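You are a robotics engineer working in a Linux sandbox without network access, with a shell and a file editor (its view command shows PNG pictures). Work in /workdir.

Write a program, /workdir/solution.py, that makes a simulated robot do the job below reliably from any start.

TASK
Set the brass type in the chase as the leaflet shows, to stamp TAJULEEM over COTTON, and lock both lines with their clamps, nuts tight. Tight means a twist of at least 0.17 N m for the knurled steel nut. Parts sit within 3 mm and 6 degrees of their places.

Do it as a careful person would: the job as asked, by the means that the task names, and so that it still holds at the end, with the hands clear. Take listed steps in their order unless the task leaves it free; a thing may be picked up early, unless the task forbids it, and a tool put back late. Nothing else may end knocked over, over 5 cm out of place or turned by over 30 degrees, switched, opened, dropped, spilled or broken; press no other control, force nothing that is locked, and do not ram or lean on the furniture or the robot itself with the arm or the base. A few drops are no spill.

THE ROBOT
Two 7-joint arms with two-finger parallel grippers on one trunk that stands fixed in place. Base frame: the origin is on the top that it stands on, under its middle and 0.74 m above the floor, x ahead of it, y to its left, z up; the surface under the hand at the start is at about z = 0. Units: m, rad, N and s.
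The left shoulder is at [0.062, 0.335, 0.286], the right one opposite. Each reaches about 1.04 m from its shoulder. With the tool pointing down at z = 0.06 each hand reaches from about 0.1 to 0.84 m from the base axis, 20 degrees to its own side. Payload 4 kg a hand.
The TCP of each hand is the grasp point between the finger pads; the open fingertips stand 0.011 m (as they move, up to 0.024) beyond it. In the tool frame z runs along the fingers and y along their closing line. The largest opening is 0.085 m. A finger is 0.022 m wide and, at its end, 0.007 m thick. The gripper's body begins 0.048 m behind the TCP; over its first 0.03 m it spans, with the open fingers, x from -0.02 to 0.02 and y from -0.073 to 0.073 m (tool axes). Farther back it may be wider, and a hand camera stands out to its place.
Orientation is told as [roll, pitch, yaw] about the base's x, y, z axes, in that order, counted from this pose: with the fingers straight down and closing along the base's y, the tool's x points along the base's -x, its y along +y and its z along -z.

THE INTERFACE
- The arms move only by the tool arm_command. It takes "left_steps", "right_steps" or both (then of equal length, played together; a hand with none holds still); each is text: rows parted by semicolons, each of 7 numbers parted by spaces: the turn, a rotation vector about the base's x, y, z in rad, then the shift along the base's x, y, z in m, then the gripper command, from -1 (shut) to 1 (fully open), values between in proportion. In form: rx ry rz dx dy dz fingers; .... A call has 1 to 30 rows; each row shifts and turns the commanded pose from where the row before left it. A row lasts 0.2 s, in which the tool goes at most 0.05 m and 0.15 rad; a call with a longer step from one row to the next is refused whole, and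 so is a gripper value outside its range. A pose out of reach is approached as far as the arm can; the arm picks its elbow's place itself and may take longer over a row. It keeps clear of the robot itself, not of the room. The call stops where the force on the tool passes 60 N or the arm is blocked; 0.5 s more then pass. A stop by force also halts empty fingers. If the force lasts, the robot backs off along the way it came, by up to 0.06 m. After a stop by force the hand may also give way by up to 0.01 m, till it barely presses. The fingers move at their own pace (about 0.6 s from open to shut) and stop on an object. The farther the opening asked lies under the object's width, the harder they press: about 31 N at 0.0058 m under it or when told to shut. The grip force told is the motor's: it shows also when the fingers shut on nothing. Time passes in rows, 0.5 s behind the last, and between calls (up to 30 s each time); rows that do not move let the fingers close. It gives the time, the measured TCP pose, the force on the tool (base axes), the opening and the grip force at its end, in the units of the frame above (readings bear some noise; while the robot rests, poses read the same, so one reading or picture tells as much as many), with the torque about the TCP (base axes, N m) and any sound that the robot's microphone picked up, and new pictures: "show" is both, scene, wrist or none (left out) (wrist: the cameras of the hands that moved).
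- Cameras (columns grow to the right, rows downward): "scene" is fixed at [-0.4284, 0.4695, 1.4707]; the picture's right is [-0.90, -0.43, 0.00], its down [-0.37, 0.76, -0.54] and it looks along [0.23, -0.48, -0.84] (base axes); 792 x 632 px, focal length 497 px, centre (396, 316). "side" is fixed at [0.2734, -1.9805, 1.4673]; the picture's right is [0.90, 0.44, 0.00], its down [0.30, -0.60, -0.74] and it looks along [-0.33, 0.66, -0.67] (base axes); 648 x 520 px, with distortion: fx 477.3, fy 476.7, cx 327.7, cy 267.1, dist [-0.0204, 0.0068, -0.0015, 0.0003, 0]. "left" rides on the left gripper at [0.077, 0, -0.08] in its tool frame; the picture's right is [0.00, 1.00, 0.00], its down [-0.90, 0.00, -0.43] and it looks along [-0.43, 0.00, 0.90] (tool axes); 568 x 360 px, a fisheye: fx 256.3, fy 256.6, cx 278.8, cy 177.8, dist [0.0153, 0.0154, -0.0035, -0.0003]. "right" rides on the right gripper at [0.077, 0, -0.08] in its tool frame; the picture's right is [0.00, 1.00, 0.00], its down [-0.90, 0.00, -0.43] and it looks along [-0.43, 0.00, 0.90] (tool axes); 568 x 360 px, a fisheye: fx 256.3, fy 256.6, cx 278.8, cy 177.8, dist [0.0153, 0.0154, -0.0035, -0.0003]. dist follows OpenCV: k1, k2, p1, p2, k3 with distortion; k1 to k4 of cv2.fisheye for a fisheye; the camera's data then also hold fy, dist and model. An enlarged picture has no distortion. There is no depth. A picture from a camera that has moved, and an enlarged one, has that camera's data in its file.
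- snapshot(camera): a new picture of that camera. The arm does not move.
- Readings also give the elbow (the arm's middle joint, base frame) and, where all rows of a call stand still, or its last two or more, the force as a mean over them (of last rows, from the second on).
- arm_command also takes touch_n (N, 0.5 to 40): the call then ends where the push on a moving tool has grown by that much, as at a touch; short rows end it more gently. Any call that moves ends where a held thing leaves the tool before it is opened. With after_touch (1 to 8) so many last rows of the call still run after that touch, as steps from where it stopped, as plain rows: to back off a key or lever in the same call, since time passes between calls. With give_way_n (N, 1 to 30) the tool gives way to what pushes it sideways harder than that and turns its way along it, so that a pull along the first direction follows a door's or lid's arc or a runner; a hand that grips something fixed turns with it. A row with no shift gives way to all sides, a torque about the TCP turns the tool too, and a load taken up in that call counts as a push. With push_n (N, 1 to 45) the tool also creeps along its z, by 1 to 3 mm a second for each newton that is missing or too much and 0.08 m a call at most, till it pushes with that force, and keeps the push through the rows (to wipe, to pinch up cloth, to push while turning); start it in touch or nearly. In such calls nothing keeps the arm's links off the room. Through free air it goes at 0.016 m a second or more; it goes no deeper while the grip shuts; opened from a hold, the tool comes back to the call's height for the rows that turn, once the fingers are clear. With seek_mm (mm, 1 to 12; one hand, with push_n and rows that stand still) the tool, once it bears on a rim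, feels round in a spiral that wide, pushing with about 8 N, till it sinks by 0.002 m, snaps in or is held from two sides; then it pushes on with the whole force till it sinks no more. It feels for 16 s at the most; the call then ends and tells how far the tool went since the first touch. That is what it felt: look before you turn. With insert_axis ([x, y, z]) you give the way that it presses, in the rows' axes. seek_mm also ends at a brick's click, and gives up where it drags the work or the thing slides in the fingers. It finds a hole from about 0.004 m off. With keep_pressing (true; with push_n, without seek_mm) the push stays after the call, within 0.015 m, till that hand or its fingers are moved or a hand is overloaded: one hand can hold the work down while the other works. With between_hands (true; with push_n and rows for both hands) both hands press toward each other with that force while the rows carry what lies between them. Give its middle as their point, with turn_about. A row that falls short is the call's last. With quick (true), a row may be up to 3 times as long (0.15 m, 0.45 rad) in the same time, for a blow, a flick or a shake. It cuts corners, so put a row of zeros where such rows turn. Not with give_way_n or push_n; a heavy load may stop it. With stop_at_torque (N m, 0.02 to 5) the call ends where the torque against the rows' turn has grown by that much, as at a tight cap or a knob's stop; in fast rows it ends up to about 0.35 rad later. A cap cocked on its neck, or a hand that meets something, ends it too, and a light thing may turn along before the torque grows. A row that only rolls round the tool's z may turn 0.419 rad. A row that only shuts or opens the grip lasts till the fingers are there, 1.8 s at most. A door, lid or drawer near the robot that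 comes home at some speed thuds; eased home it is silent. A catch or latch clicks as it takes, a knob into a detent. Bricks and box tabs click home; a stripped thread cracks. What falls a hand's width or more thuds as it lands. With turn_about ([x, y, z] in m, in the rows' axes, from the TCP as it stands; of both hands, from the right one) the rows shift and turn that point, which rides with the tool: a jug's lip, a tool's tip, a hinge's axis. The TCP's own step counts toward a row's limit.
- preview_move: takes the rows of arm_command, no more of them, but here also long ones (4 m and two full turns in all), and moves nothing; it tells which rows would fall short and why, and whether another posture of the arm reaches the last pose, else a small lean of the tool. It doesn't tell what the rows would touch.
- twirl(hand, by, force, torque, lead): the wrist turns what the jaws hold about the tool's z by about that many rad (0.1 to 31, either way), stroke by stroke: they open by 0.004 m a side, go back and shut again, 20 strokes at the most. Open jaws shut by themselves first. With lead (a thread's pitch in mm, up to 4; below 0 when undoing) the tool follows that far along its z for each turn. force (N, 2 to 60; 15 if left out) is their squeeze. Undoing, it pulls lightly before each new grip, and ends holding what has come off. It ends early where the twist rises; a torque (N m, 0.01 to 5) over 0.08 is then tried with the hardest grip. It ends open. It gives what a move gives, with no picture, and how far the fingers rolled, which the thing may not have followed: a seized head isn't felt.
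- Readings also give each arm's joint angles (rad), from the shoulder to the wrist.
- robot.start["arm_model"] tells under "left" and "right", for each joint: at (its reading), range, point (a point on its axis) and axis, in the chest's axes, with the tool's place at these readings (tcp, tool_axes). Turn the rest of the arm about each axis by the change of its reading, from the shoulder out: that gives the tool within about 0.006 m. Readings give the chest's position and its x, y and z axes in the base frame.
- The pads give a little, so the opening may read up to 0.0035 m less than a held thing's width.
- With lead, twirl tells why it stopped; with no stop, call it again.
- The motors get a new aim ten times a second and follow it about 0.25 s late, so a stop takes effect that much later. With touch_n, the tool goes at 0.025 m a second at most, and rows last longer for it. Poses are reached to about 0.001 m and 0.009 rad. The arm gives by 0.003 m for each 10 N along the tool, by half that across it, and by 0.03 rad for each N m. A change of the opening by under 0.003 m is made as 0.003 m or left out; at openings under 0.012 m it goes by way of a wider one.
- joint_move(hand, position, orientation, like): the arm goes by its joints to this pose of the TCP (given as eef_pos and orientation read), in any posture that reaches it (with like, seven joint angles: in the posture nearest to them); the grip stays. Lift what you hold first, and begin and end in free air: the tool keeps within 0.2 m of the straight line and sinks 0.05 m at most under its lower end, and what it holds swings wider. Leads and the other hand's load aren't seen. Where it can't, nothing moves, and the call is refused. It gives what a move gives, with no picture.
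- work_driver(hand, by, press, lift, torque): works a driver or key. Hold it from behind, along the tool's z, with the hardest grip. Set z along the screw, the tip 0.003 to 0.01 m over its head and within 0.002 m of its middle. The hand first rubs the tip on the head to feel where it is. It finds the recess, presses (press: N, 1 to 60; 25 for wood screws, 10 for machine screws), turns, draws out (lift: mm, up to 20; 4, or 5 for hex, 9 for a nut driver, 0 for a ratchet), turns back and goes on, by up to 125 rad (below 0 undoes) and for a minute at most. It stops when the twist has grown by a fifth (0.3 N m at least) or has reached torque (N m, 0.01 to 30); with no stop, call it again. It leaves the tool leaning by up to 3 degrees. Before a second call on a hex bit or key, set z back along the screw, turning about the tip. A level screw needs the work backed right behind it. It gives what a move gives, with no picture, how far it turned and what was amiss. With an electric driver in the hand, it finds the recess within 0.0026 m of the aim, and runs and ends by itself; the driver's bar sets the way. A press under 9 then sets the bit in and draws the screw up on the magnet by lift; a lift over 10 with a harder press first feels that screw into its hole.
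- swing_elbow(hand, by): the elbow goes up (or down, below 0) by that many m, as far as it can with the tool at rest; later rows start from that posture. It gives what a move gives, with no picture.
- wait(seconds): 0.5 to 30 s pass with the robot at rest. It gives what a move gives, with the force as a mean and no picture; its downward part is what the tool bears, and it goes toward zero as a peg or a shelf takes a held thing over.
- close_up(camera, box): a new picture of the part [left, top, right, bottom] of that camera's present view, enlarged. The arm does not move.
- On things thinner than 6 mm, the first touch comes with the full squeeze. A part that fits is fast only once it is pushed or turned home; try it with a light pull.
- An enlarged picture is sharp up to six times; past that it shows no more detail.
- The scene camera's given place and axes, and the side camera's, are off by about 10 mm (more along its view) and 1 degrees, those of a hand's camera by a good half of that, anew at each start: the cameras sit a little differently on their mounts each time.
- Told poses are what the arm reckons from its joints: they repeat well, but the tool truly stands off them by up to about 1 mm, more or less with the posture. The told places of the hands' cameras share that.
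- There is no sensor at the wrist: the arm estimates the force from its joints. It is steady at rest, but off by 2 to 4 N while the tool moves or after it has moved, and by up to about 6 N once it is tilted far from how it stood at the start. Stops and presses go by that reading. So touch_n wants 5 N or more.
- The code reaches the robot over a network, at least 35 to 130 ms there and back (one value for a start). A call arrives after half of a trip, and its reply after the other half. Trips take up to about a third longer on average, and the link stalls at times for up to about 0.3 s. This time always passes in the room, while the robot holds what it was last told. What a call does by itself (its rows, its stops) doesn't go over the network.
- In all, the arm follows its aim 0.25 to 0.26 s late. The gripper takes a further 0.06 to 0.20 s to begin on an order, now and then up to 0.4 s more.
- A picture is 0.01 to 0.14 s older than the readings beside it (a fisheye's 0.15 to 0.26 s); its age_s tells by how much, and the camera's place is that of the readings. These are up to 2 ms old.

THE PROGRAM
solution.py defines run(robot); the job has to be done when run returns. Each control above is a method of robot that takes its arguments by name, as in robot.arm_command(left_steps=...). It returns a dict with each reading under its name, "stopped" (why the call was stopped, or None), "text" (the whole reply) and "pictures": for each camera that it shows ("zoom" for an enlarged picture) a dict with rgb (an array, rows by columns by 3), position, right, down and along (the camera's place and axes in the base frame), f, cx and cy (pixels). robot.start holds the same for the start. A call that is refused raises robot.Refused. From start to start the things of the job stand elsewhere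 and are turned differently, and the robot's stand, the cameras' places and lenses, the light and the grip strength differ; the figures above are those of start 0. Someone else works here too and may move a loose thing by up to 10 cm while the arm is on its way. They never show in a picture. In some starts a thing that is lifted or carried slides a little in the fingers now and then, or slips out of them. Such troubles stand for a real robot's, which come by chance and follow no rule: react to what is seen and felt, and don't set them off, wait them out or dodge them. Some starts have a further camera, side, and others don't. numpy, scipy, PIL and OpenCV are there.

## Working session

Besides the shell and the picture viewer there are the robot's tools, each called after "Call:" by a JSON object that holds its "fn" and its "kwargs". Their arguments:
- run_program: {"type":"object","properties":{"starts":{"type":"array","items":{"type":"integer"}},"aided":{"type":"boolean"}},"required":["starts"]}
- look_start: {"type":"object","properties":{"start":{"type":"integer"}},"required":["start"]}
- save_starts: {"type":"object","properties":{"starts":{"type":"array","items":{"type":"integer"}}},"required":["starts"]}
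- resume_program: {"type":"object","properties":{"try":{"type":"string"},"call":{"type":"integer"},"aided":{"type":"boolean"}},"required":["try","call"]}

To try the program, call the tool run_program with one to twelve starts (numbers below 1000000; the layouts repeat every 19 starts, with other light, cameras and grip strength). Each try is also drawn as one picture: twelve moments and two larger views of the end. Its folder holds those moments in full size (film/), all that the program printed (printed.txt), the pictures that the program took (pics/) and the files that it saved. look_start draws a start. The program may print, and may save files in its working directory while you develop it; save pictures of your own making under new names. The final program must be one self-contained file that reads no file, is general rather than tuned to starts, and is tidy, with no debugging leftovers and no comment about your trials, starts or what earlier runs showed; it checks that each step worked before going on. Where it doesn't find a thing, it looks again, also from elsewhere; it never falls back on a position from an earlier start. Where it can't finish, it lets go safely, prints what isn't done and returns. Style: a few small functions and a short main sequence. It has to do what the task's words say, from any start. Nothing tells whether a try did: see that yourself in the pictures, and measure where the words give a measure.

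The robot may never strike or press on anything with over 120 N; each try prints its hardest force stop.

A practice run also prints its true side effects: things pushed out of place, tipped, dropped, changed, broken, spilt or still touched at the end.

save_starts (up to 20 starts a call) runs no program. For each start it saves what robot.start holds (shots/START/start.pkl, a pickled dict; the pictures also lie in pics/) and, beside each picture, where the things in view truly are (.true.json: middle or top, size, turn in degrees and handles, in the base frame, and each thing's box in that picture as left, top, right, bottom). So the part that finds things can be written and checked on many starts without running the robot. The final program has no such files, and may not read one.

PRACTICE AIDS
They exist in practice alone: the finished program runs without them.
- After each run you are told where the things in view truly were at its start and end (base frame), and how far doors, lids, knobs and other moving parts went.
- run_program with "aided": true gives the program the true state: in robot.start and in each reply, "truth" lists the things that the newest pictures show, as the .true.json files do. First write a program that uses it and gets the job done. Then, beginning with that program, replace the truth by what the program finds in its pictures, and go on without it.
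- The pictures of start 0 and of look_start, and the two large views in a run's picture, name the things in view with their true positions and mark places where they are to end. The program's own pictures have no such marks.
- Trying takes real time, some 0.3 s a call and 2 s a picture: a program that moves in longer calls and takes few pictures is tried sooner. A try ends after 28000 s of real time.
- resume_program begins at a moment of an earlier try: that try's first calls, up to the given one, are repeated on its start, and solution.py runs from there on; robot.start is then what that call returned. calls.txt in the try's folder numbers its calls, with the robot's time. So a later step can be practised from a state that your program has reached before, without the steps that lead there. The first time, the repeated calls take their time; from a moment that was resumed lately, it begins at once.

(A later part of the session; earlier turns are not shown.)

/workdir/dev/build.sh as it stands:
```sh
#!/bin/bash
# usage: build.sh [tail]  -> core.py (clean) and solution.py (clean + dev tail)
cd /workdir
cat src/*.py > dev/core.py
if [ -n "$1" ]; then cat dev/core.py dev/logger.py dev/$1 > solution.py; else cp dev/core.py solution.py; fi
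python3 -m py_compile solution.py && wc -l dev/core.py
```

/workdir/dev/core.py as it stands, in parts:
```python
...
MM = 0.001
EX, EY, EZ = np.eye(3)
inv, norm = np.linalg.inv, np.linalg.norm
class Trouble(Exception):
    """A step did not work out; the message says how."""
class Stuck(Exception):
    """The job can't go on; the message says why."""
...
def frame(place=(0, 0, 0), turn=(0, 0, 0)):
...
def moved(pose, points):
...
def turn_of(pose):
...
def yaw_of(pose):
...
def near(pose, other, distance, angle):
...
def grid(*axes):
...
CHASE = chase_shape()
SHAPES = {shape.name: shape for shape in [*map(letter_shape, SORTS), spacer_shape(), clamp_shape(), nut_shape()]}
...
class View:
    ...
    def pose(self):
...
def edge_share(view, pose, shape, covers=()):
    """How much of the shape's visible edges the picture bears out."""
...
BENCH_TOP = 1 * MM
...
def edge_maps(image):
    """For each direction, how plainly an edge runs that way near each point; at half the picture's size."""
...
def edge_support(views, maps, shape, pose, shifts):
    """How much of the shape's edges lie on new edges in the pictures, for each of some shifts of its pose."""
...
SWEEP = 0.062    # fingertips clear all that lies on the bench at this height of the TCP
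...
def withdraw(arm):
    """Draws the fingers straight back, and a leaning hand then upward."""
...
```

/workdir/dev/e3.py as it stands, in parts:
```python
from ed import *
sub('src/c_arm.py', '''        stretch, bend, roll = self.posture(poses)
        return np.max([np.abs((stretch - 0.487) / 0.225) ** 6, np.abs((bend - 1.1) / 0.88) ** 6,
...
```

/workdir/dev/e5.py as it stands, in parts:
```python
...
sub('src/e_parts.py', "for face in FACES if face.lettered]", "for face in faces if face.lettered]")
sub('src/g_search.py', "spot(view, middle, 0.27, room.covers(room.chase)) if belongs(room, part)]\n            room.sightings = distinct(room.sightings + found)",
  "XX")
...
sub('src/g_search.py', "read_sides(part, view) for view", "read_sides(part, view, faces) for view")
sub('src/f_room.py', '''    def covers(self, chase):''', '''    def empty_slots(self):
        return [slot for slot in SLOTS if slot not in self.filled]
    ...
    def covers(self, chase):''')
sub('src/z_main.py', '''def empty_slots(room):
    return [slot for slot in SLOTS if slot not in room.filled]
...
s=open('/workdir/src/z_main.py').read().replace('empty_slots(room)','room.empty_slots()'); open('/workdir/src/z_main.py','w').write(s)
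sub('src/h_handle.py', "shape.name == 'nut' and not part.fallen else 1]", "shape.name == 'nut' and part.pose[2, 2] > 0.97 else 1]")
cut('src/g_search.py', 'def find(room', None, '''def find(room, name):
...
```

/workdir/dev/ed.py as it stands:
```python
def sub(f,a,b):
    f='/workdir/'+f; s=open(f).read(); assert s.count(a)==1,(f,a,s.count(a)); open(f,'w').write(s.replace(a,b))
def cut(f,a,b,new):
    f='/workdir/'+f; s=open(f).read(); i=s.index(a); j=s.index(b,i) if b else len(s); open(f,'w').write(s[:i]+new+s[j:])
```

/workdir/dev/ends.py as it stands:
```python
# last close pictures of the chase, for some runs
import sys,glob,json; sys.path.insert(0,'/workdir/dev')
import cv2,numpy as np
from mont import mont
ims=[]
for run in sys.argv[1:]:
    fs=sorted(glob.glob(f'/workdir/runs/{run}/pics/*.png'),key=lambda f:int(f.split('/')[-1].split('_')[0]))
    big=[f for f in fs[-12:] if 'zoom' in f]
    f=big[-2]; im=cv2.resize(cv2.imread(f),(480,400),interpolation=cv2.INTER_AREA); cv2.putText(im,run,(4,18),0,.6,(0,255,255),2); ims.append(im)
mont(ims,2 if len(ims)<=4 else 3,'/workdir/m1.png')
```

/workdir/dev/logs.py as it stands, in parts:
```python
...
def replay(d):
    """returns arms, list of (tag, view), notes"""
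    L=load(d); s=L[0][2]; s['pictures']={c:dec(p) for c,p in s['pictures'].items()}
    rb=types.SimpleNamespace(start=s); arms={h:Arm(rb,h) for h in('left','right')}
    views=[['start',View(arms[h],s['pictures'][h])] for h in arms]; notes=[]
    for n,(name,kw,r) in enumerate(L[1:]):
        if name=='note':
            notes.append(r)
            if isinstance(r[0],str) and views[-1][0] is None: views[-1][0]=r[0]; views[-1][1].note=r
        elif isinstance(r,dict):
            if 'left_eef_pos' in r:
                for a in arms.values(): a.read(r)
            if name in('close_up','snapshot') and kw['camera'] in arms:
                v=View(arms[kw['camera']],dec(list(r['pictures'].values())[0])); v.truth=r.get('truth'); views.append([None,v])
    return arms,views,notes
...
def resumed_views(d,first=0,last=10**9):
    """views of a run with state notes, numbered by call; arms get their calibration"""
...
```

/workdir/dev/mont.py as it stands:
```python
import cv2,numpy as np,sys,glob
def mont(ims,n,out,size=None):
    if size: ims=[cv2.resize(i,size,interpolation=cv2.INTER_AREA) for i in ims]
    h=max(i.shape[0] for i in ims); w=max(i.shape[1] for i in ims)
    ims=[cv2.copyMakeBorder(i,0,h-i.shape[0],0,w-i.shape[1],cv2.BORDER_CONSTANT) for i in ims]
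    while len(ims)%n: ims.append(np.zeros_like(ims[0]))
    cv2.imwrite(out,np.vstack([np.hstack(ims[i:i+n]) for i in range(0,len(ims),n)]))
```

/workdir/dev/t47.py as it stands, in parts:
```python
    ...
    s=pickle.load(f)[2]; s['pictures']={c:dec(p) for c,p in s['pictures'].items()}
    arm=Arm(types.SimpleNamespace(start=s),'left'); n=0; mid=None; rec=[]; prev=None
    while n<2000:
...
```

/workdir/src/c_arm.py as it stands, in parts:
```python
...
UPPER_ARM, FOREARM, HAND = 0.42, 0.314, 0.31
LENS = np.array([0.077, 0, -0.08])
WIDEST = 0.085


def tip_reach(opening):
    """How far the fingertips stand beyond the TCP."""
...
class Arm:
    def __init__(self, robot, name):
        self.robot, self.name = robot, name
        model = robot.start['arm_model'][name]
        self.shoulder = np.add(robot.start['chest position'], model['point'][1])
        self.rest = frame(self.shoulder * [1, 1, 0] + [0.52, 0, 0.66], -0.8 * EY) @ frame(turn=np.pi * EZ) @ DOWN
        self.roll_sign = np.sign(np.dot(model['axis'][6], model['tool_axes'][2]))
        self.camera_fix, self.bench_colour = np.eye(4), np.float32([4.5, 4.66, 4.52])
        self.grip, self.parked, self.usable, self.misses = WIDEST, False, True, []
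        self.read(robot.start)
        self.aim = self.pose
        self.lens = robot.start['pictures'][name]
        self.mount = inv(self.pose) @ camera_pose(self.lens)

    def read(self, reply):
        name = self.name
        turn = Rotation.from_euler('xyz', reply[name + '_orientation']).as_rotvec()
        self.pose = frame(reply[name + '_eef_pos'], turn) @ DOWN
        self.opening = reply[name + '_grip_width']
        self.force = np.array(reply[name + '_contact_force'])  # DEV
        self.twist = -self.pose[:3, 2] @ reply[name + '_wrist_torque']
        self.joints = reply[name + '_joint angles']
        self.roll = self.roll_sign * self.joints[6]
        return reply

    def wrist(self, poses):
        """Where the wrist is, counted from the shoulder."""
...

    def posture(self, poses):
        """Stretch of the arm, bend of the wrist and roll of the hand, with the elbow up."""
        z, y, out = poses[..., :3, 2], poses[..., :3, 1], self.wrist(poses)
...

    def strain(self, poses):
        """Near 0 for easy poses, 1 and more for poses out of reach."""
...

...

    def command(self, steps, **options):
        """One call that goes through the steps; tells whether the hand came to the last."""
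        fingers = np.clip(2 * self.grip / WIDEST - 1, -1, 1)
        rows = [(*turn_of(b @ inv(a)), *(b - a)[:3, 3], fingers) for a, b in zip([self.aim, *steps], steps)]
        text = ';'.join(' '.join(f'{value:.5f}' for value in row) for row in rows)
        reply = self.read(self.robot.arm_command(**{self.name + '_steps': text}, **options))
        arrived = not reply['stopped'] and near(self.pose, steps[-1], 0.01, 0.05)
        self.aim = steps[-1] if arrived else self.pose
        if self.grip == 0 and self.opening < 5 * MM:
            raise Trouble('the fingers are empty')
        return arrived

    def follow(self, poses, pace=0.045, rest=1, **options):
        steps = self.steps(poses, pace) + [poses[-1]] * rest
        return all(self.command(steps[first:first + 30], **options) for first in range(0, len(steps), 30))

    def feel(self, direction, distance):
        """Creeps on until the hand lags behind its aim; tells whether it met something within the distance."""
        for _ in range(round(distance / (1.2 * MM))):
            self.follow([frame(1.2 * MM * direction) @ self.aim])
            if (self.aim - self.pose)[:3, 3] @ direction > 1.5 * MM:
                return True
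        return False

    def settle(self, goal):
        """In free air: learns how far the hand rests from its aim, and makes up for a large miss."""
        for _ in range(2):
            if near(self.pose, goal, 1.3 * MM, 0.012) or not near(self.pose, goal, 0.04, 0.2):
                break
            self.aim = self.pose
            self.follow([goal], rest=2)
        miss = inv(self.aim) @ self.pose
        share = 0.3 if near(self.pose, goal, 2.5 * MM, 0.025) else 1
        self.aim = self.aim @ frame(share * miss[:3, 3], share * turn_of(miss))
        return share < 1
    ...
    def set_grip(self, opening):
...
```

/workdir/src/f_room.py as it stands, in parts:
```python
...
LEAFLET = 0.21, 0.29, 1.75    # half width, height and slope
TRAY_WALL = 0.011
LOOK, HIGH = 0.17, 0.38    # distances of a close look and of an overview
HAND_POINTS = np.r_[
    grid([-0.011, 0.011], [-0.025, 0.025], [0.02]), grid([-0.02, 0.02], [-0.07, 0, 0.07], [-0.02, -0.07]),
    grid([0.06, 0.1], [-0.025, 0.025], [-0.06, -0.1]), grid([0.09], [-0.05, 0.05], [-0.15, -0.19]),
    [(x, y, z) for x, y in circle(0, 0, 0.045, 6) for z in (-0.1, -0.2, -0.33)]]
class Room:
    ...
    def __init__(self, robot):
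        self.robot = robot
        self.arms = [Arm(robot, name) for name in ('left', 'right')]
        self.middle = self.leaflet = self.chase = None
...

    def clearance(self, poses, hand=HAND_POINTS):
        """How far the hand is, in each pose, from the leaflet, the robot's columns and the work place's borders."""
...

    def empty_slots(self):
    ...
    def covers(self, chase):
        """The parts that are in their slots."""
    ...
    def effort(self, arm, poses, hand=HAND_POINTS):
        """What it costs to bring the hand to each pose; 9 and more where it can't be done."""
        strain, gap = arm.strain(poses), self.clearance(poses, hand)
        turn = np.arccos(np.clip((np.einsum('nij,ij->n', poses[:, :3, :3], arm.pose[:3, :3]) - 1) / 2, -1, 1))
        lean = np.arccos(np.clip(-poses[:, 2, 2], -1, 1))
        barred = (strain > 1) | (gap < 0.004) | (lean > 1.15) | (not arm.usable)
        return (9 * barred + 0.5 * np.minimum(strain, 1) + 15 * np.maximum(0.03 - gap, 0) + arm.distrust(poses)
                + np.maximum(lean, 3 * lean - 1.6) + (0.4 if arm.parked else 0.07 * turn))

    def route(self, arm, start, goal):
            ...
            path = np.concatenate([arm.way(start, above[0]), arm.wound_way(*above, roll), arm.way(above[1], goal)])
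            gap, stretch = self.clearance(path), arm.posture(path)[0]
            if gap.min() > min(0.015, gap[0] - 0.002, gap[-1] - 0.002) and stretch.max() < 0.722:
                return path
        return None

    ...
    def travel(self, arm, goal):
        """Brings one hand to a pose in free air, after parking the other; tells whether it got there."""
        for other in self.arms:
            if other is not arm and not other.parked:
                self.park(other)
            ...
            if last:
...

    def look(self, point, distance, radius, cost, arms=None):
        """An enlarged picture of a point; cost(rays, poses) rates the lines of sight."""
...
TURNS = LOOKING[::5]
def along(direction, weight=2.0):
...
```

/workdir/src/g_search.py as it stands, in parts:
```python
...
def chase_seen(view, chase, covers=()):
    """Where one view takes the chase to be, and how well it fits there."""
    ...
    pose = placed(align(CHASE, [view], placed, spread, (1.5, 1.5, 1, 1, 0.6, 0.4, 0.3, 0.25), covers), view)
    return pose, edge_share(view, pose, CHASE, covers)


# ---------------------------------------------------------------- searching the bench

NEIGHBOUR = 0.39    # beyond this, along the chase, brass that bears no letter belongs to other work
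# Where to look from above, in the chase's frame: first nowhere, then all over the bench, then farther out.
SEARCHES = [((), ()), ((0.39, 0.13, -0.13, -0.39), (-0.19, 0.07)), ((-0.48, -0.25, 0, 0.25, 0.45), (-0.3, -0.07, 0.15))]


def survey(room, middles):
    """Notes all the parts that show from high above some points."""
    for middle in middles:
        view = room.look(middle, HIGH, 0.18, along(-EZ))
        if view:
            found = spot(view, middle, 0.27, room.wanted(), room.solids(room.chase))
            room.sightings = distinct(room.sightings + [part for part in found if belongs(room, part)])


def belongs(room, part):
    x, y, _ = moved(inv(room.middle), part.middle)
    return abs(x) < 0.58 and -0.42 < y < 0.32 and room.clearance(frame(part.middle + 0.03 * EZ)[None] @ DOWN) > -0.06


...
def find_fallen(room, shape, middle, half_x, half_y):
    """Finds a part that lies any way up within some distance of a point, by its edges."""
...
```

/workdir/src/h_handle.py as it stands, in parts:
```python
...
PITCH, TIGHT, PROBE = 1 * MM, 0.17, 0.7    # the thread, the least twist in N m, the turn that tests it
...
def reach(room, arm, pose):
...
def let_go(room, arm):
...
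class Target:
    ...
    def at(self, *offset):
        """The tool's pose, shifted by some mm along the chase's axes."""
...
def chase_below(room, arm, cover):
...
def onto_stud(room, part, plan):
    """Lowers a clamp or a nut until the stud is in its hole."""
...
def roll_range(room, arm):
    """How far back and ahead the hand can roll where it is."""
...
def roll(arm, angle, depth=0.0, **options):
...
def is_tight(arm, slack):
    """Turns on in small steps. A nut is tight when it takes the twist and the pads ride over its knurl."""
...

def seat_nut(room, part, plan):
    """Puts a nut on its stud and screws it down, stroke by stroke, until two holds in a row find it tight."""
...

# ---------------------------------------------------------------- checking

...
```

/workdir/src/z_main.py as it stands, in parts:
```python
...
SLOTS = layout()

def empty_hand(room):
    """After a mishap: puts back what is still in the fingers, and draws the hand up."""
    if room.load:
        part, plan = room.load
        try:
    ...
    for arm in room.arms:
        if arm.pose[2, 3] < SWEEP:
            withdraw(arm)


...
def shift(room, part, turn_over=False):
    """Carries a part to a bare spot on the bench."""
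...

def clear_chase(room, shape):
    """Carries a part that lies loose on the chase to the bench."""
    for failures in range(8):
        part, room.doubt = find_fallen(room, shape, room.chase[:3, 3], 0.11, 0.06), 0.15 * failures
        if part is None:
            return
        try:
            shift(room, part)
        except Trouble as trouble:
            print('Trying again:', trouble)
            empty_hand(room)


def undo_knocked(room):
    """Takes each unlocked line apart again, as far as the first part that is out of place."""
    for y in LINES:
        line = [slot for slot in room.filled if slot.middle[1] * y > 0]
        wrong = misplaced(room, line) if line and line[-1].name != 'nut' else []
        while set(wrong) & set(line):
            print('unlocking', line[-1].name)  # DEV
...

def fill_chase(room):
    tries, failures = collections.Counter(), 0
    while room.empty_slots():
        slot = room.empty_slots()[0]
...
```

```bash
cd /workdir && cp -r src dev/src_v2 && python3 - <<'EOF'
import sys; sys.path.insert(0,'dev')
from ed import *
f='src/c_arm.py'
sub(f,"""    def __init__(self, robot, name):
        self.robot, self.name = robot, name
""","""    def __init__(self, robot, name, wall_gap):
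        self.robot, self.name, self.wall_gap = robot, name, wall_gap
""")
sub(f,"""        self.joints = reply[name + '_joint angles']
""","""        self.joints, self.elbow, self.clock = reply[name + '_joint angles'], np.array(reply[name + '_elbow']), reply['t']
""")
cut(f,"    def posture(self, poses):","    def strain(",'''    def forearm(self, poses):
        """Which way the forearm points, with the elbow up."""
        out = self.wrist(poses)
        stretch, radius = norm(out, axis=-1), norm(out[..., :2], axis=-1)
        cosine = (stretch ** 2 + FOREARM ** 2 - UPPER_ARM ** 2) / (2 * stretch * FOREARM)
        slope = np.arctan2(out[..., 2], radius) - np.arccos(np.clip(cosine, -1, 1))
        return out * [1, 1, 0] * (np.cos(slope) / radius)[..., None] + np.sin(slope)[..., None] * EZ

    def elbow_room(self, poses):
        """How far the elbow is from the walls, if it is up."""
        return self.wall_gap(self.shoulder + self.wrist(poses) - FOREARM * self.forearm(poses))

    def posture(self, poses):
        """Stretch of the arm, bend of the wrist and roll of the hand, with the elbow up."""
        z, y, forearm = poses[..., :3, 2], poses[..., :3, 1], self.forearm(poses)
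        hinge = np.cross(z, forearm)
        bend = np.arccos(np.clip((z * forearm).sum(-1), -1, 1))
        return norm(self.wrist(poses), axis=-1), bend, np.arctan2((np.cross(hinge, y) * z).sum(-1), (y * hinge).sum(-1))

''')
cut(f,"    def command(self, steps, **options):","    def feel(",'''    def command(self, steps, **options):
        """One call that goes through the steps; tells whether the hand came to the last."""
        moves = [(*turn_of(b @ inv(a)), *(b - a)[:3, 3]) for a, b in zip([self.aim, *steps], steps)]
        moves = np.diff(np.cumsum(moves, axis=0).round(4), axis=0, prepend=0)    # the robot takes four decimals
        fingers = np.clip(2 * self.grip / WIDEST - 1, -1, 1)
        text = ';'.join(' '.join(f'{value:.4f}' for value in (*move, fingers)) for move in moves)
        reply = self.read(self.robot.arm_command(**{self.name + '_steps': text}, **options))
        there = near(self.pose, steps[-1], 0.01, 0.05)
        self.aim = self.pose if reply['stopped'] or not there and 'out of reach' in reply['text'] else steps[-1]
        if self.grip == 0 and self.opening < 5 * MM:
            raise Trouble('the fingers are empty')
        return there and not reply['stopped']

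    def safe_count(self, steps):
        """How many of the steps keep the elbow off the walls, although it may swing as the hand turns."""
        poses = np.array([self.aim, *steps[:30]])
        turns, room = Rotation.from_matrix(poses[:, :3, :3]), self.elbow_room(poses)
        swing = 0.075 * np.cumsum((turns[1:] * turns[:-1].inv()).magnitude())
        return np.argmin([*(self.wall_gap(self.elbow) + room[1:] - room[0] - swing > ELBOW), False])

    def follow(self, poses, pace=0.045, rest=1, **options):
        steps = self.steps(poses, pace) + [poses[-1]] * rest
        while steps:
            if self.safe_count(steps) < min(len(steps), 6) and self.wall_gap(self.elbow) < self.elbow_room(self.pose) - 0.04:
                before = self.wall_gap(self.elbow)  # DEV
                self.read(self.robot.swing_elbow(hand=self.name, by=0.3))
                print('swung', self.robot.n, round(before, 3), round(self.wall_gap(self.elbow), 3), round(self.elbow_room(self.pose), 3))  # DEV
            count = max(self.safe_count(steps), 2)
            if not self.command(steps[:count], **options):
                return False
            steps = steps[count:]
        return True

''')
sub(f,"WIDEST = 0.085\n","WIDEST = 0.085\nELBOW = 0.085    # least distance of its joint from a wall\n")
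f='src/f_room.py'
sub(f,"Arm(robot, name) for","Arm(robot, name, self.wall_gap) for")
sub(f,"""    def clearance(self, poses, hand=HAND_POINTS):""",'''    def wall_gap(self, points):
        """How far points are from the walls by the bench; until that is found, from walls next to the shoulders."""
        if self.middle is None:
            return 0.44 - np.abs(points[..., 1])
        x, y, _ = np.moveaxis(moved(inv(self.middle), points), -1, 0)
        return np.minimum(x + 0.61, 0.44 - y)

    def clearance(self, poses, hand=HAND_POINTS):''')
sub(f,"""        strain, gap = arm.strain(poses), self.clearance(poses, hand)
""","""        strain, gap, elbow = arm.strain(poses), self.clearance(poses, hand), arm.elbow_room(poses)
""")
sub(f,"""(lean > 1.15) | (not arm.usable)
""","""(lean > 1.15) | (elbow < ELBOW) | (not arm.usable)
""")
sub(f,"""                + np.maximum(lean, 3 * lean - 1.6) + (0.4 if arm.parked else 0.07 * turn))""",
"""                + np.maximum(lean, 3 * lean - 1.6) + 8 * np.maximum(0.16 - elbow, 0) + (0.4 if arm.parked else 0.07 * turn))""")
sub(f,"""            gap, stretch = self.clearance(path), arm.posture(path)[0]
            if gap.min() > min(0.015, gap[0] - 0.002, gap[-1] - 0.002) and stretch.max() < 0.722:
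""","""            gap = np.minimum(self.clearance(path), arm.elbow_room(path) - ELBOW + 0.015)
            if gap.min() > min(0.015, gap[0] - 0.002, gap[-1] - 0.002) and arm.posture(path)[0].max() < 0.722:
""")
sub(f,"""        for other in self.arms:
            if other is not arm and not other.parked:""","""        if arm.clock > PATIENCE and not self.load:
            raise Stuck('it takes too long')
        for other in self.arms:
            if other is not arm and not other.parked:""")
sub(f,"TRAY_WALL = 0.011\n","TRAY_WALL = 0.011\nPATIENCE = 7000    # s\n")
f='src/g_search.py'
sub(f,"""    return pose, edge_share(view, pose, CHASE, covers)
""",'''    return pose, edge_share(view, pose, CHASE, covers)


def chase_nearby(view, chase):
    """The pose, a little way from the given one, in which the chase's edges best meet those in a picture."""
    maps, shifts = [edge_maps(view.image)], grid(*[np.arange(-20, 21) * 1.5 * MM] * 2, [0])
    poses = [chase @ frame(turn=yaw * EZ) for yaw in np.radians(np.arange(-12, 13))]
    support = np.array([edge_support([view], maps, CHASE, pose, shifts) for pose in poses])
    which, best = np.unravel_index(support.argmax(), support.shape)
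    return frame(shifts[best]) @ poses[which]


def follow_chase(room):
    """Measures the chase anew if it has been pushed."""
    view = room.look(room.chase[:3, 3], 0.28, 0.14, along(-EZ))
    if view:
        rough = chase_nearby(view, room.chase)
        seen, fit = chase_seen(view, rough, room.covers(rough))
        seen = frame([*seen[:2, 3], BENCH_TOP], yaw_of(seen) * EZ)
        print('chase now', round(fit, 2), ((inv(room.chase) @ seen)[:2, 3] / MM).round(1), np.degrees(yaw_of(inv(room.chase) @ seen)).round(1))  # DEV
        if fit > 0.3 and not near(seen, room.chase, 2.5 * MM, 0.01):
            room.chase = seen
''')
f='src/h_handle.py'
cut(f,"def seat_nut(room, part, plan):","# ---------------------------------------------------------------- checking",'''def screw_down(room, arm, seat):
    """Turns the nut on a stud toward its seat, stroke by stroke, until two holds in a row find it tight."""
    width = SHAPES['nut'].size[0]
    place = moved(seat, [0, 0, 3 * MM + tip_reach(width)])
    room.load, turned, proofs = None, 0.0, 0
    while proofs < 2 and turned < 14 * 2 * np.pi:
        arm.set_grip(width + 10 * MM)
        if not arm.follow([frame(place - arm.aim[:3, 3]) @ arm.aim], pace=0.005, rest=0, touch_n=15):
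            raise Trouble('the fingers did not get down round the nut')
        roll(arm, max(roll_range(room, arm)[0], -1.2 if proofs else -5))
        slack, stroke = arm.twist, 0.2 if proofs else np.clip(roll_range(room, arm)[1] - PROBE, 0, 4)
        arm.set_grip(0)
        if abs(arm.opening - width) > 4 * MM or not roll(arm, stroke, 1 * MM + PITCH * stroke / (2 * np.pi)):
            arm.set_grip(width + 10 * MM)
            raise Trouble('the nut does not turn on its stud')
        proofs = proofs + 1 if is_tight(arm, slack) else 0
        turned += stroke + PROBE
        print('  at', ((arm.pose[:3, 3] - place) / MM).round(1), arm.force.round())  # DEV
    let_go(room, arm)
    if proofs < 2:
        raise Stuck('a nut does not get tight')


def seat_nut(room, part, plan):
    screw_down(room, plan.arm, onto_stud(room, part, plan).goal)


def resume_nut(room, slot):
    """Goes back to a nut that is on its stud, and screws it down."""
    poses = room.chase @ slot.pose @ frame(0.06 * EZ) @ TURNS[:12]
    costs = np.array([room.effort(arm, poses) for arm in room.arms])
    which, best = np.unravel_index(costs.argmin(), costs.shape)
    arm = room.arms[which]
    arm.grip = slot.shape.size[0] + 10 * MM
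    reach(room, arm, poses[best])
    screw_down(room, arm, chase_below(room, arm, slot.at(room.chase @ slot.pose))[0] @ slot.pose)


''')
f='src/z_main.py'
cut(f,"def clear_chase(room, shape):","def undo_knocked",'''def clear_chase(room, shape):
    """Carries a part that lies loose on the chase to the bench; a nut that is on its stud is screwed down instead."""
    for failures in range(8):
        part, room.doubt = find_fallen(room, shape, room.chase[:3, 3], 0.11, 0.06), 0.15 * failures
        if part is None:
            return
        slot = room.empty_slots()[0]
        off = moved(inv(room.chase), part.middle) - slot.middle
        try:
            if part.name == slot.name == 'nut' and norm(off[:2]) < 3 * MM and abs(part.pose[2, 2]) > 0.98:
                resume_nut(room, slot)
                return room.filled.append(slot)
            shift(room, part)
        except Trouble as trouble:
            print('Trying again:', trouble)
            empty_hand(room)


''')
sub(f,"""    empty_hand(room)
    clear_chase(room, shape)
""","""    empty_hand(room)
    follow_chase(room)
    clear_chase(room, shape)
""")
sub(f,"""        fill_chase(room)
        wrong""","""        fill_chase(room)
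        follow_chase(room)
        wrong""")
EOF
sed -i "s/Arm(rb,h)/Arm(rb,h,None)/" dev/logs.py; sed -i "s/'left'); n=0/'left',None); n=0/" dev/t47.py
dev/build.sh try1.py; cat > dev/t49.py <<'EOF'
import sys,time; sys.path.insert(0,'/workdir/dev')
from logs import *
rng=np.random.default_rng(0)
for run,a,b,k in [('045_start17',1112,1200,19),('045_start17',1330,1400,19)]:
    room,V=resumed_views('runs/'+run,a,b); room.filled=SLOTS[:k]; m=0
    for n,v in V.items():
        d=norm(v.pose[:3,3]-room.chase[:3,3])
        if 0.27<d<0.38 and v.picture.get('model')!='fisheye' and norm(moved(inv(v.pose),room.chase[:3,3])[:2])<0.04 and m<4:
            m+=1
            for t in range(2):
                c=room.chase@frame([*rng.uniform(-.015,.015,2)*t,0],rng.uniform(-.1,.1)*t*EZ); t0=time.time()
                r=chase_nearby(v,c); seen,fit=chase_seen(v,r,room.covers(r)); o=inv(room.chase)@seen
                print(run,n,round(d,2),round(fit,2),(o[:3,3]*1e3).round(1),np.degrees(yaw_of(o)).round(1),round(time.time()-t0,1))
EOF
python3 dev/t49.py
```

```text
1834 dev/core.py
```

```bash
cd /workdir && sed -i 's/if 0.27<d<0.38.*/if 0.25<d<0.42 and (np.abs(v.pixels(room.chase[:3,3])-np.array(v.image.shape[1::-1])\/2)<90).all() and m<5:/' dev/t49.py && python3 dev/t49.py; python3 - <<'EOF'
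import sys; sys.path.insert(0,'/workdir/dev')
from logs import *
room,V=resumed_views('/workdir/runs/045_start17',1112,1160)
print([(n,round(norm(v.pose[:3,3]-room.chase[:3,3]),2)) for n,v in V.items()])
EOF
```

```text
045_start17 1192 0.35 0.62 [-0.9  4.  -1.2] -1.4 2.1
045_start17 1192 0.35 0.66 [-0.9  4.1 -1.2] -1.4 2.1
045_start17 1345 0.35 0.66 [ 5.4 -4.2 -1.4] 3.4 2.0
045_start17 1345 0.35 0.64 [ 5.4 -4.2 -1.4] 3.5 2.2
045_start17 1375 0.35 0.66 [ 5.3 -4.1 -1.5] 3.4 2.1
045_start17 1375 0.35 0.65 [ 5.3 -4.2 -1.5] 3.5 2.2
[(1113, np.float64(0.56)), (1114, np.float64(0.56)), (1116, np.float64(0.54)), (1118, np.float64(0.28)), (1119, np.float64(0.28)), (1121, np.float64(0.55)), (1123, np.float64(0.54)), (1125, np.float64(0.4)), (1127, np.float64(0.44)), (1132, np.float64(0.44)), (1134, np.float64(0.4)), (1138, np.float64(0.53)), (1140, np.float64(0.57)), (1142, np.float64(0.3)), (1143, np.float64(0.3)), (1145, np.float64(0.18)), (1146, np.float64(0.18)), (1148, np.float64(0.2)), (1150, np.float64(0.64)), (1152, np.float64(0.61)), (1154, np.float64(0.62)), (1157, np.float64(0.46)), (1159, np.float64(0.45))]
```

```bash
cd /workdir && python3 - <<'EOF'
import sys; sys.path.insert(0,'dev')
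from ed import *
sub('src/c_arm.py',"""            raise Trouble('the fingers are empty')""","""            self.grip = 1 * MM
            raise Trouble('the fingers are empty')""")
EOF
grep -l "b64encode" dev/*.py dev/*.sh; cat $(grep -l "b64encode" dev/*.py dev/*.sh | head -1); cat dev/short.sh; grep "^== 1[6-9]\|Trying" runs/045_start14/printed.txt runs/045_start34/printed.txt runs/040_start65/printed.txt runs/040_start57/printed.txt | cut -c1-120
```

```text
dev/state.py
# usage: state.py run k  -> appends STATE for slot k to solution.py, prints the call number
import sys,pickle,base64,zlib
f=open(f'/workdir/runs/{sys.argv[1]}/log.pkl','rb'); k=int(sys.argv[2]); got=None
while True:
    try: name,kw,r=pickle.load(f)
    except EOFError: break
    if name=='note' and r[0]=='state' and r[2]==k: got=r[1:]; break
open('/workdir/solution.py','a').write(f'\nSTATE = {base64.b64encode(zlib.compress(pickle.dumps(got)))!r}\n'); print('call',got[0])
#!/bin/bash
cd /workdir; R=$(cd runs; ls -d $1_*)
python3 dev/story.py $R | grep -v -E '^[0-9]+[A-Za-z]+@[0-9]+: [A-Za-z]+ [LR][0-9.]+ $' | cut -c1-700; python3 dev/ends.py $R
runs/045_start14/printed.txt:Trying again: there is no way to take hold of the L
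runs/045_start14/printed.txt:Trying again: there is no way to take hold of the L
runs/045_start14/printed.txt:Trying again: there is no way to take hold of the L
runs/045_start14/printed.txt:== 16 clamp call 828 cpu 213
runs/045_start14/printed.txt:== 17 clamp call 860 cpu 216
runs/045_start14/printed.txt:== 18 nut call 896 cpu 219
runs/045_start14/printed.txt:== 19 nut call 1100 cpu 222
runs/045_start34/printed.txt:Trying again: the fingers are empty
runs/045_start34/printed.txt:== 16 clamp call 609 cpu 113
runs/045_start34/printed.txt:== 17 clamp call 644 cpu 116
runs/045_start34/printed.txt:== 18 nut call 677 cpu 120
runs/045_start34/printed.txt:== 19 nut call 867 cpu 122
runs/040_start65/printed.txt:Trying again: the fingers are empty
runs/040_start65/printed.txt:Trying again: the fingers are empty
runs/040_start65/printed.txt:Trying again: the fingers are empty
runs/040_start65/printed.txt:Trying again: the fingers are empty
runs/040_start65/printed.txt:Trying again: there is no way to take hold of the O
runs/040_start65/printed.txt:Trying again: the left hand did not get there
runs/040_start65/printed.txt:Trying again: the left hand did not get there
runs/040_start65/printed.txt:== 16 clamp call 997 cpu 345
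runs/040_start65/printed.txt:== 17 clamp call 1056 cpu 355
runs/040_start65/printed.txt:== 18 nut call 1089 cpu 358
runs/040_start65/printed.txt:== 19 nut call 1283 cpu 360
runs/040_start57/printed.txt:== 16 clamp call 572 cpu 97
runs/040_start57/printed.txt:== 17 clamp call 605 cpu 100
runs/040_start57/printed.txt:== 18 nut call 637 cpu 103
runs/040_start57/printed.txt:== 19 nut call 823 cpu 105
```

```bash
cd /workdir && cat dev/try1.py > dev/nuttest.py && cat >> dev/nuttest.py <<'EOF'
_is_tight, _count = is_tight, [0]
def is_tight(arm, slack):
    _count[0] += 1
    if _count[0] == 3: raise Trouble('injected')
    return _is_tight(arm, slack)
EOF
dev/build.sh nuttest.py && python3 dev/state.py 045_start14 18
```

```text
1835 dev/core.py
call 896
```

Call:
{"fn": "resume_program", "kwargs": {"try": "045_start14", "call": 896}}

```text
start 14: the program ran to its end; ended at 2082 s after 573 calls; force stops 0; side effects: none; picture: runs/048_start14/film.png
truly, at the start (base frame, m): brass t letter middle [0.461, 0.099, 0.012], turned 22.0 degrees; brass a letter middle [0.374, 0.091, 0.012], turned 48.0 degrees; brass j letter middle [0.008, 0.133, 0.012], turned -144.0 degrees; brass u letter middle [0.266, -0.133, 0.012], turned 5.0 degrees; brass l letter middle [0.063, 0.034, 0.021], turned -159.0 degrees; brass e letter middle [0.526, -0.13, 0.012], turned -18.0 degrees; brass e letter middle [0.634, 0.014, 0.02], turned 80.0 degrees; brass m letter middle [0.277, 0.103, 0.012], turned 10.0 degrees; blue wedge clamp middle [0.279, -0.266, 0.01], turned 152.0 degrees; blank spacer middle [0.228, 0.093, 0.01], turned -140.0 degrees; brass c letter middle [0.115, -0.142, 0.012], turned -112.0 degrees; brass o letter middle [0.52, 0.106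, 0.012], turned -76.0 degrees; brass t letter middle [0.043, -0.209, 0.012], turned 151.0 degrees; brass t letter middle [0.635, -0.251, 0.012], turned -27.0 degrees; brass o letter middle [0.217, -0.107, 0.012], turned -63.0 degrees; brass n letter middle [0.655, -0.101, 0.011], turned -167.0 degrees
truly, at the end (base frame, m): brass t letter middle [0.405, -0.02, 0.02], turned 0.0 degrees; brass a letter middle [0.433, 0.032, 0.02], turned 0.0 degrees; brass j letter middle [0.419, 0.032, 0.02], turned 0.0 degrees; brass u letter middle [0.406, 0.032, 0.02], turned 0.0 degrees; brass l letter middle [0.392, 0.032, 0.02], turned 0.0 degrees; brass e letter middle [0.379, 0.032, 0.02], turned 0.0 degrees; brass e letter middle [0.365, 0.032, 0.02], turned 0.0 degrees; brass m letter middle [0.349, 0.032, 0.02], turned -1.0 degrees; blue wedge clamp middle [0.311, -0.02, 0.018], turned 0.0 degrees; blank spacer middle [0.345, -0.02, 0.018], turned 180.0 degrees; brass c letter middle [0.437, -0.02, 0.02], turned 0.0 degrees; brass o letter middle [0.421, -0.02, 0.02], turned 0.0 degrees; brass t letter middle [0.449, 0.031, 0.02], turned 0.0 degrees; brass t letter middle [0.391, -0.02, 0.02], turned 0.0 degrees; brass o letter middle [0.376, -0.02, 0.02], turned 0.0 degrees; brass n letter middle [0.359, -0.02, 0.02], turned 180.0 degrees
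```

```bash
cd /workdir && grep -v "^sits" runs/048_start14/printed.txt | cut -c1-170 | head -90; python3 dev/t46.py 048_start14
```

```text
== 18 nut call 896 cpu 1
examined nut [ 0.404 -0.117  0.009] 0.92 -> ('nut', np.float64(0.81))
take left 0.37 seen 0.85 [ 0.6  0.1 -0.1]
gripped 23.7 23.4 [-0.     -0.0002  0.0001]
aim 0.77 [ 0.3 -0.3  0.1] [-0.  -0.6 -0. ] chase 0.65 [ 1.4 -0.8 -0.1] [0.03 0.03 0.05]
  stud [-0.3  0.2  7.2] [1.  1.9 5.9]
  twists -0.11 [0.21 0.15 0.2  0.18 0.18 0.15 0.17 0.11 0.18 0.14] [40. 40. 40. 40. 40. 40. 40. 40. 40. 40.]
  at [-0.6  0.2 -0.7] [-2.  4.  4.]
  twists -0.04 [0.19 0.15 0.1  0.16 0.13 0.19 0.05 0.01 0.07 0.05] [37. 37. 37. 37. 37. 32. 32. 32. 32. 32.]
  at [-0.4  0.1 -1.3] [ 0. -0. -0.]
Trying again: injected
examined nut [ 0.466 -0.208  0.009] 0.89 -> ('nut', np.float64(0.81))
take left 0.62 seen 0.81 [-0.1  0.7 -0.3]
gripped 24.0 23.4 [ 0.0004  0.0001 -0.0003]
aim 0.63 [ 0.1  1.  -0.4] [-0.  -0.9 -0. ] chase 0.46 [1.9 1.  0.3] [-0.02  0.06 -0.34]
  stud [ 0.3 -0.3 13.9] [0.5 2.2 5.2]
aim 0.65 [-0.1  0.9 -0.1] [-0.  -0.6 -0. ] chase 0.46 [1.8 1.2 0.4] [-0.02  0.06 -0.35]
  stud [ 0.4 -0.3 14.1] [1.3 0.7 5.4]
aim 0.64 [-0.   0.4 -0.3] [-0.  -0.8 -0. ] chase 0.46 [1.8 1.  0.3] [-0.02  0.05 -0.34]
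  stud [ 2.  -0.3 13.9] [2.8 1.1 5.4]
aim 0.65 [-0.   0.7 -0.2] [-0.  -0.4 -0. ] chase 0.46 [1.8 1.1 0.4] [-0.02  0.06 -0.34]
  stud [ 0.4  1.1 14.1] [0.6 1.1 6.3]
aim 0.64 [-0.1  0.9 -0.2] [-0.  -0.4 -0. ] chase 0.45 [1.7 1.  0.3] [-0.02  0.06 -0.33]
  stud [-1.2 -0.7 12. ] [1.6 1.7 5.7]
aim 0.55 [-3.5  1.   1.3] [-0.  -8.2 -0. ] chase 0.55 [ 1.  -0.3 -0.3] [0.02 0.   0.11]
Trying again: the nut has slid too far in the fingers
chase now 0.57 [-0.2 -0.1] 0.2
swung 1029 0.107 0.118 0.159
located nut (np.float64(0.63), array([-74.3,  26.1,  27. ]), array([ 0.,  0., -1.]))
  close 0.51 [-74.4  25.9  27.1] [-0.04 -0.02 -1.  ]
  twists 0.07 [ 0.04  0.09  0.03  0.06  0.01 -0.06  0.    0.    0.02  0.07] [27. 27. 27. 27. 27. 27. 27. 27. 27. 27.]
  at [-0.4 -1.2 -0.8] [1. 1. 3.]
  twists 0.04 [-0.   -0.04 -0.1  -0.02 -0.01  0.04  0.09  0.07 -0.    0.08] [27. 27. 27. 27. 27. 27. 27. 27. 27. 27.]
  at [-0.1 -0.6 -1. ] [ 0. -1.  3.]
  twists 0.04 [-0.01  0.04  0.02 -0.04 -0.03  0.02  0.01  0.05  0.07  0.05] [27. 27. 27. 27. 27. 27. 27. 27. 27. 27.]
  at [ 0.4 -0.7 -0.8] [ 4. -1.  3.]
  twists 0.21 [-0.26 -0.15 -0.15 -0.19 -0.25 -0.2  -0.19 -0.19 -0.13 -0.01] [27. 27. 27. 27. 27. 27. 27. 27. 27. 27.]
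  at [ 0.5 -0.8 -0.6] [ 4. -2.  3.]
  twists -0.0 [ 0.06  0.02  0.03 -0.   -0.    0.07  0.06 -0.01 -0.01  0.06] [27. 27. 27. 27. 27. 27. 27. 27. 27. 27.]
  at [ 0.2 -0.6 -0.8] [ 1. -0.  4.]
  twists 0.08 [-0.13 -0.13  0.04  0.16  0.04  0.07  0.09  0.11  0.1   0.04] [37. 32. 27. 32. 37. 37. 40. 40. 40. 37.]
  at [ 0.2 -0.7 -1.2] [ 2. -1.  0.]
  twists 0.14 [-0.16  0.09  0.2   0.13  0.11  0.03  0.02 -0.02 -0.01 -0.08] [32. 27. 32. 37. 40. 40. 40. 37. 37. 32.]
  at [-0.5 -0.3 -1.4] [0. 0. 1.]
  twists -0.02 [0.09 0.31 0.35 0.07 0.15 0.04 0.09 0.05 0.07 0.08] [32. 27. 32. 37. 40. 40. 40. 37. 37. 32.]
  at [ 0.1 -0.3 -1.3] [3. 0. 1.]
  twists -0.06 [0.15 0.22 0.18 0.16 0.12 0.25 0.39 0.44 0.44 0.37] [40. 40. 40. 37. 32. 27. 32. 37. 37. 40.]
  at [ 0.3 -0.5 -0.8] [ 2.  1. -0.]
swung 1230 0.125 0.199 0.237
== 19 nut call 1234 cpu 17
examined nut [ 0.467 -0.209  0.006] 1.0 -> ('nut', np.float64(0.83))
take left 0.54 seen 0.79 [-0.4  0.8 -0.2]
gripped 24.0 23.4 [ 0.0005  0.     -0.0003]
aim 0.65 [-1.1  0.2 -0.5] [ 0.  -0.8  0. ] chase 0.7 [0.1 0.9 0. ] [-0.02  0.03  0.01]
  stud [ 0.7  0.  10.1] [3.  1.6 3.8]
aim 0.68 [-1.   0.2 -0.5] [ 0.  -0.4  0. ] chase 0.7 [0.1 0.9 0. ] [-0.02  0.03  0.01]
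  stud [-0.1 -0.1  6.3] [-1.2 -0.4  2.8]
  twists 0.04 [ 0.02  0.05  0.03  0.09  0.07  0.02 -0.01  0.04  0.06  0.05] [40. 40. 40. 40. 40. 40. 40. 40. 40. 40.]
  at [-0.1 -1.4 -1. ] [-1. -2.  3.]
  twists -0.01 [0.09 0.1  0.1  0.17 0.07 0.11 0.09 0.09 0.08 0.12] [32. 32. 32. 32. 32. 32. 32. 32. 32. 32.]
  at [-1.4 -0.9 -0.9] [-2. -0.  2.]
  twists 0.01 [-0.01  0.03  0.07  0.05 -0.03  0.06  0.02  0.07  0.09  0.06] [27. 27. 27. 27. 27. 27. 27. 27. 27. 27.]
  at [-0.9 -0.9 -0.6] [-3. -1.  3.]
  twists -0.03 [0.17 0.19 0.13 0.11 0.14 0.23 0.18 0.09 0.09 0.19] [27. 27. 27. 27. 27. 27. 27. 27. 27. 27.]
  at [-1.  -0.5 -0.3] [-1. -1.  2.]
  twists 0.06 [-0.09 -0.03 -0.12 -0.06  0.01 -0.02  0.05  0.05 -0.01 -0.08] [27. 27. 27. 27. 27. 27. 27. 27. 27. 27.]
  at [-0.3 -0.8 -0.2] [ 0. -4.  2.]
  twists 0.04 [-0.06 -0.    0.01  0.02  0.07  0.03  0.1   0.09  0.12  0.05] [27. 27. 27. 27. 27. 27. 27. 27. 27. 27.]
  at [-0.7 -0.6 -0.3] [-0. -2.  4.]
  twists 0.11 [-0.06 -0.07 -0.09 -0.1  -0.03 -0.1  -0.08 -0.01 -0.01 -0.01] [27. 27. 27. 27. 27. 27. 27. 27. 27. 27.]
  at [ 0.  -0.5 -0.4] [-0. -2.  3.]
  twists 0.11 [-0.01 -0.05 -0.02 -0.12 -0.08 -0.08 -0.11  0.04  0.   -0.14] [27. 27. 27. 27. 27. 27. 27. 27. 27. 27.]
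  at [ 0.  -0.5 -0.6] [-0. -1.  4.]
  twists -0.04 [-0.    0.09  0.25  0.22  0.21  0.12  0.1   0.08  0.07 -0.  ] [32. 27. 32. 37. 37. 40. 40. 40. 37. 32.]
  at [ 0.1 -0.5 -0.9] [ 4. -3.  2.]
  twists 0.14 [ 0.07 -0.04 -0.14 -0.11 -0.22 -0.1   0.05  0.22  0.14  0.1 ] [40. 40. 40. 37. 37. 32. 27. 32. 37. 40.]
  at [ 0.8 -0.6 -0.6] [ 4. -2. -1.]
== 20 call 1439
chase now 0.6 [-0.7  1.3] -0.1
swung 1442 0.133 0.183 0.222
Both lines are locked.
                                                                                                                                                                          
```

```bash
cd /workdir && python3 - <<'EOF'
import sys; sys.path.insert(0,'dev')
from ed import *
sub('src/z_main.py',"""        if arm.pose[2, 3] < SWEEP:
            withdraw(arm)
""","""        if arm.pose[2, 3] < SWEEP:
            let_go(room, arm) if arm.grip == 0 else withdraw(arm)
""")
EOF
cat dev/try1.py > dev/nuttest.py && cat >> dev/nuttest.py <<'EOF'
_let_go = let_go
def let_go(room, arm):
    if room.load is None and arm.grip == 0:
        def mean(k=3):
            v = []
            for _ in range(k):
                r = arm.read(room.robot.wait(seconds=0.5)); v.append(arm.twist)
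            return np.mean(v), np.std(v), r[arm.name + '_grip_force']
        for rep in range(2):
            arm.set_grip(0.0334); roll(arm, max(roll_range(room, arm)[0], -2.5))
            base = []
            for _ in range(8):
                roll(arm, 0.05); base.append(mean()[0])
            print('open', np.round(base, 2))
            arm.set_grip(0); print('shut', np.round(mean(), 2)); out = []
            for _ in range(30):
                roll(arm, 0.05); first = arm.twist; out.append((first, *mean(), arm.opening * 1e3, (yaw_of(arm.pose) - yaw_of(arm.aim)) * 1e3))
            for row, name in zip(np.transpose(out), ('first', 'mean', 'std', 'grip', 'opening', 'lag')): print(name, ' '.join(f'{v:.2f}' if name in 'first mean std' else f'{v:.1f}' for v in row))
            arm.set_grip(0.0334); print('opened', np.round(mean(), 2))
        roll(arm, max(roll_range(room, arm)[0], -2.5))
        r = arm.read(room.robot.twirl(hand=arm.name, by=3, force=40, torque=0.3, lead=1)); arm.aim = arm.pose
        print([l for l in r['text'].split('\n') if l[:5] not in ('left_', 'right', 'chest', 'head ')])
        _let_go(room, arm); raise Stuck('done')
    _let_go(room, arm)
EOF
dev/build.sh nuttest.py && python3 dev/state.py 045_start14 18
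```

```text
1835 dev/core.py
call 896
```

Call:
{"fn": "resume_program", "kwargs": {"try": "045_start14", "call": 896}}

```text
start 14: the program ran to its end; ended at 1986 s after 551 calls; force stops 0; side effects: none; picture: runs/049_start14/film.png
truly, at the start (base frame, m): brass t letter middle [0.461, 0.099, 0.012], turned 22.0 degrees; brass a letter middle [0.374, 0.091, 0.012], turned 48.0 degrees; brass j letter middle [0.008, 0.133, 0.012], turned -144.0 degrees; brass u letter middle [0.266, -0.133, 0.012], turned 5.0 degrees; brass l letter middle [0.063, 0.034, 0.021], turned -159.0 degrees; brass e letter middle [0.526, -0.13, 0.012], turned -18.0 degrees; brass e letter middle [0.634, 0.014, 0.02], turned 80.0 degrees; brass m letter middle [0.277, 0.103, 0.012], turned 10.0 degrees; blue wedge clamp middle [0.279, -0.266, 0.01], turned 152.0 degrees; blank spacer middle [0.228, 0.093, 0.01], turned -140.0 degrees; brass c letter middle [0.115, -0.142, 0.012], turned -112.0 degrees; brass o letter middle [0.52, 0.106, 0.012], turned -76.0 degrees; brass t letter middle [0.043, -0.209, 0.012], turned 151.0 degrees; brass t letter middle [0.635, -0.251, 0.012], turned -27.0 degrees; brass o letter middle [0.217, -0.107, 0.012], turned -63.0 degrees; brass n letter middle [0.655, -0.101, 0.011], turned -167.0 degrees
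truly, at the end (base frame, m): brass t letter middle [0.406, -0.021, 0.02], turned 0.0 degrees; brass a letter middle [0.434, 0.031, 0.02], turned 0.0 degrees; brass j letter middle [0.421, 0.031, 0.02], turned 0.0 degrees; brass u letter middle [0.407, 0.031, 0.02], turned 0.0 degrees; brass l letter middle [0.393, 0.031, 0.02], turned 0.0 degrees; brass e letter middle [0.38, 0.031, 0.02], turned 0.0 degrees; brass e letter middle [0.367, 0.031, 0.02], turned 0.0 degrees; brass m letter middle [0.351, 0.032, 0.02], turned 0.0 degrees; blue wedge clamp middle [0.312, -0.021, 0.018], turned 0.0 degrees; blank spacer middle [0.346, -0.02, 0.018], turned 180.0 degrees; brass c letter middle [0.438, -0.021, 0.02], turned 0.0 degrees; brass o letter middle [0.422, -0.021, 0.02], turned 0.0 degrees; brass t letter middle [0.45, 0.031, 0.02], turned 0.0 degrees; brass t letter middle [0.392, -0.021, 0.02], turned 0.0 degrees; brass o letter middle [0.377, -0.021, 0.02], turned 0.0 degrees; brass n letter middle [0.36, -0.021, 0.02], turned 180.0 degrees
```

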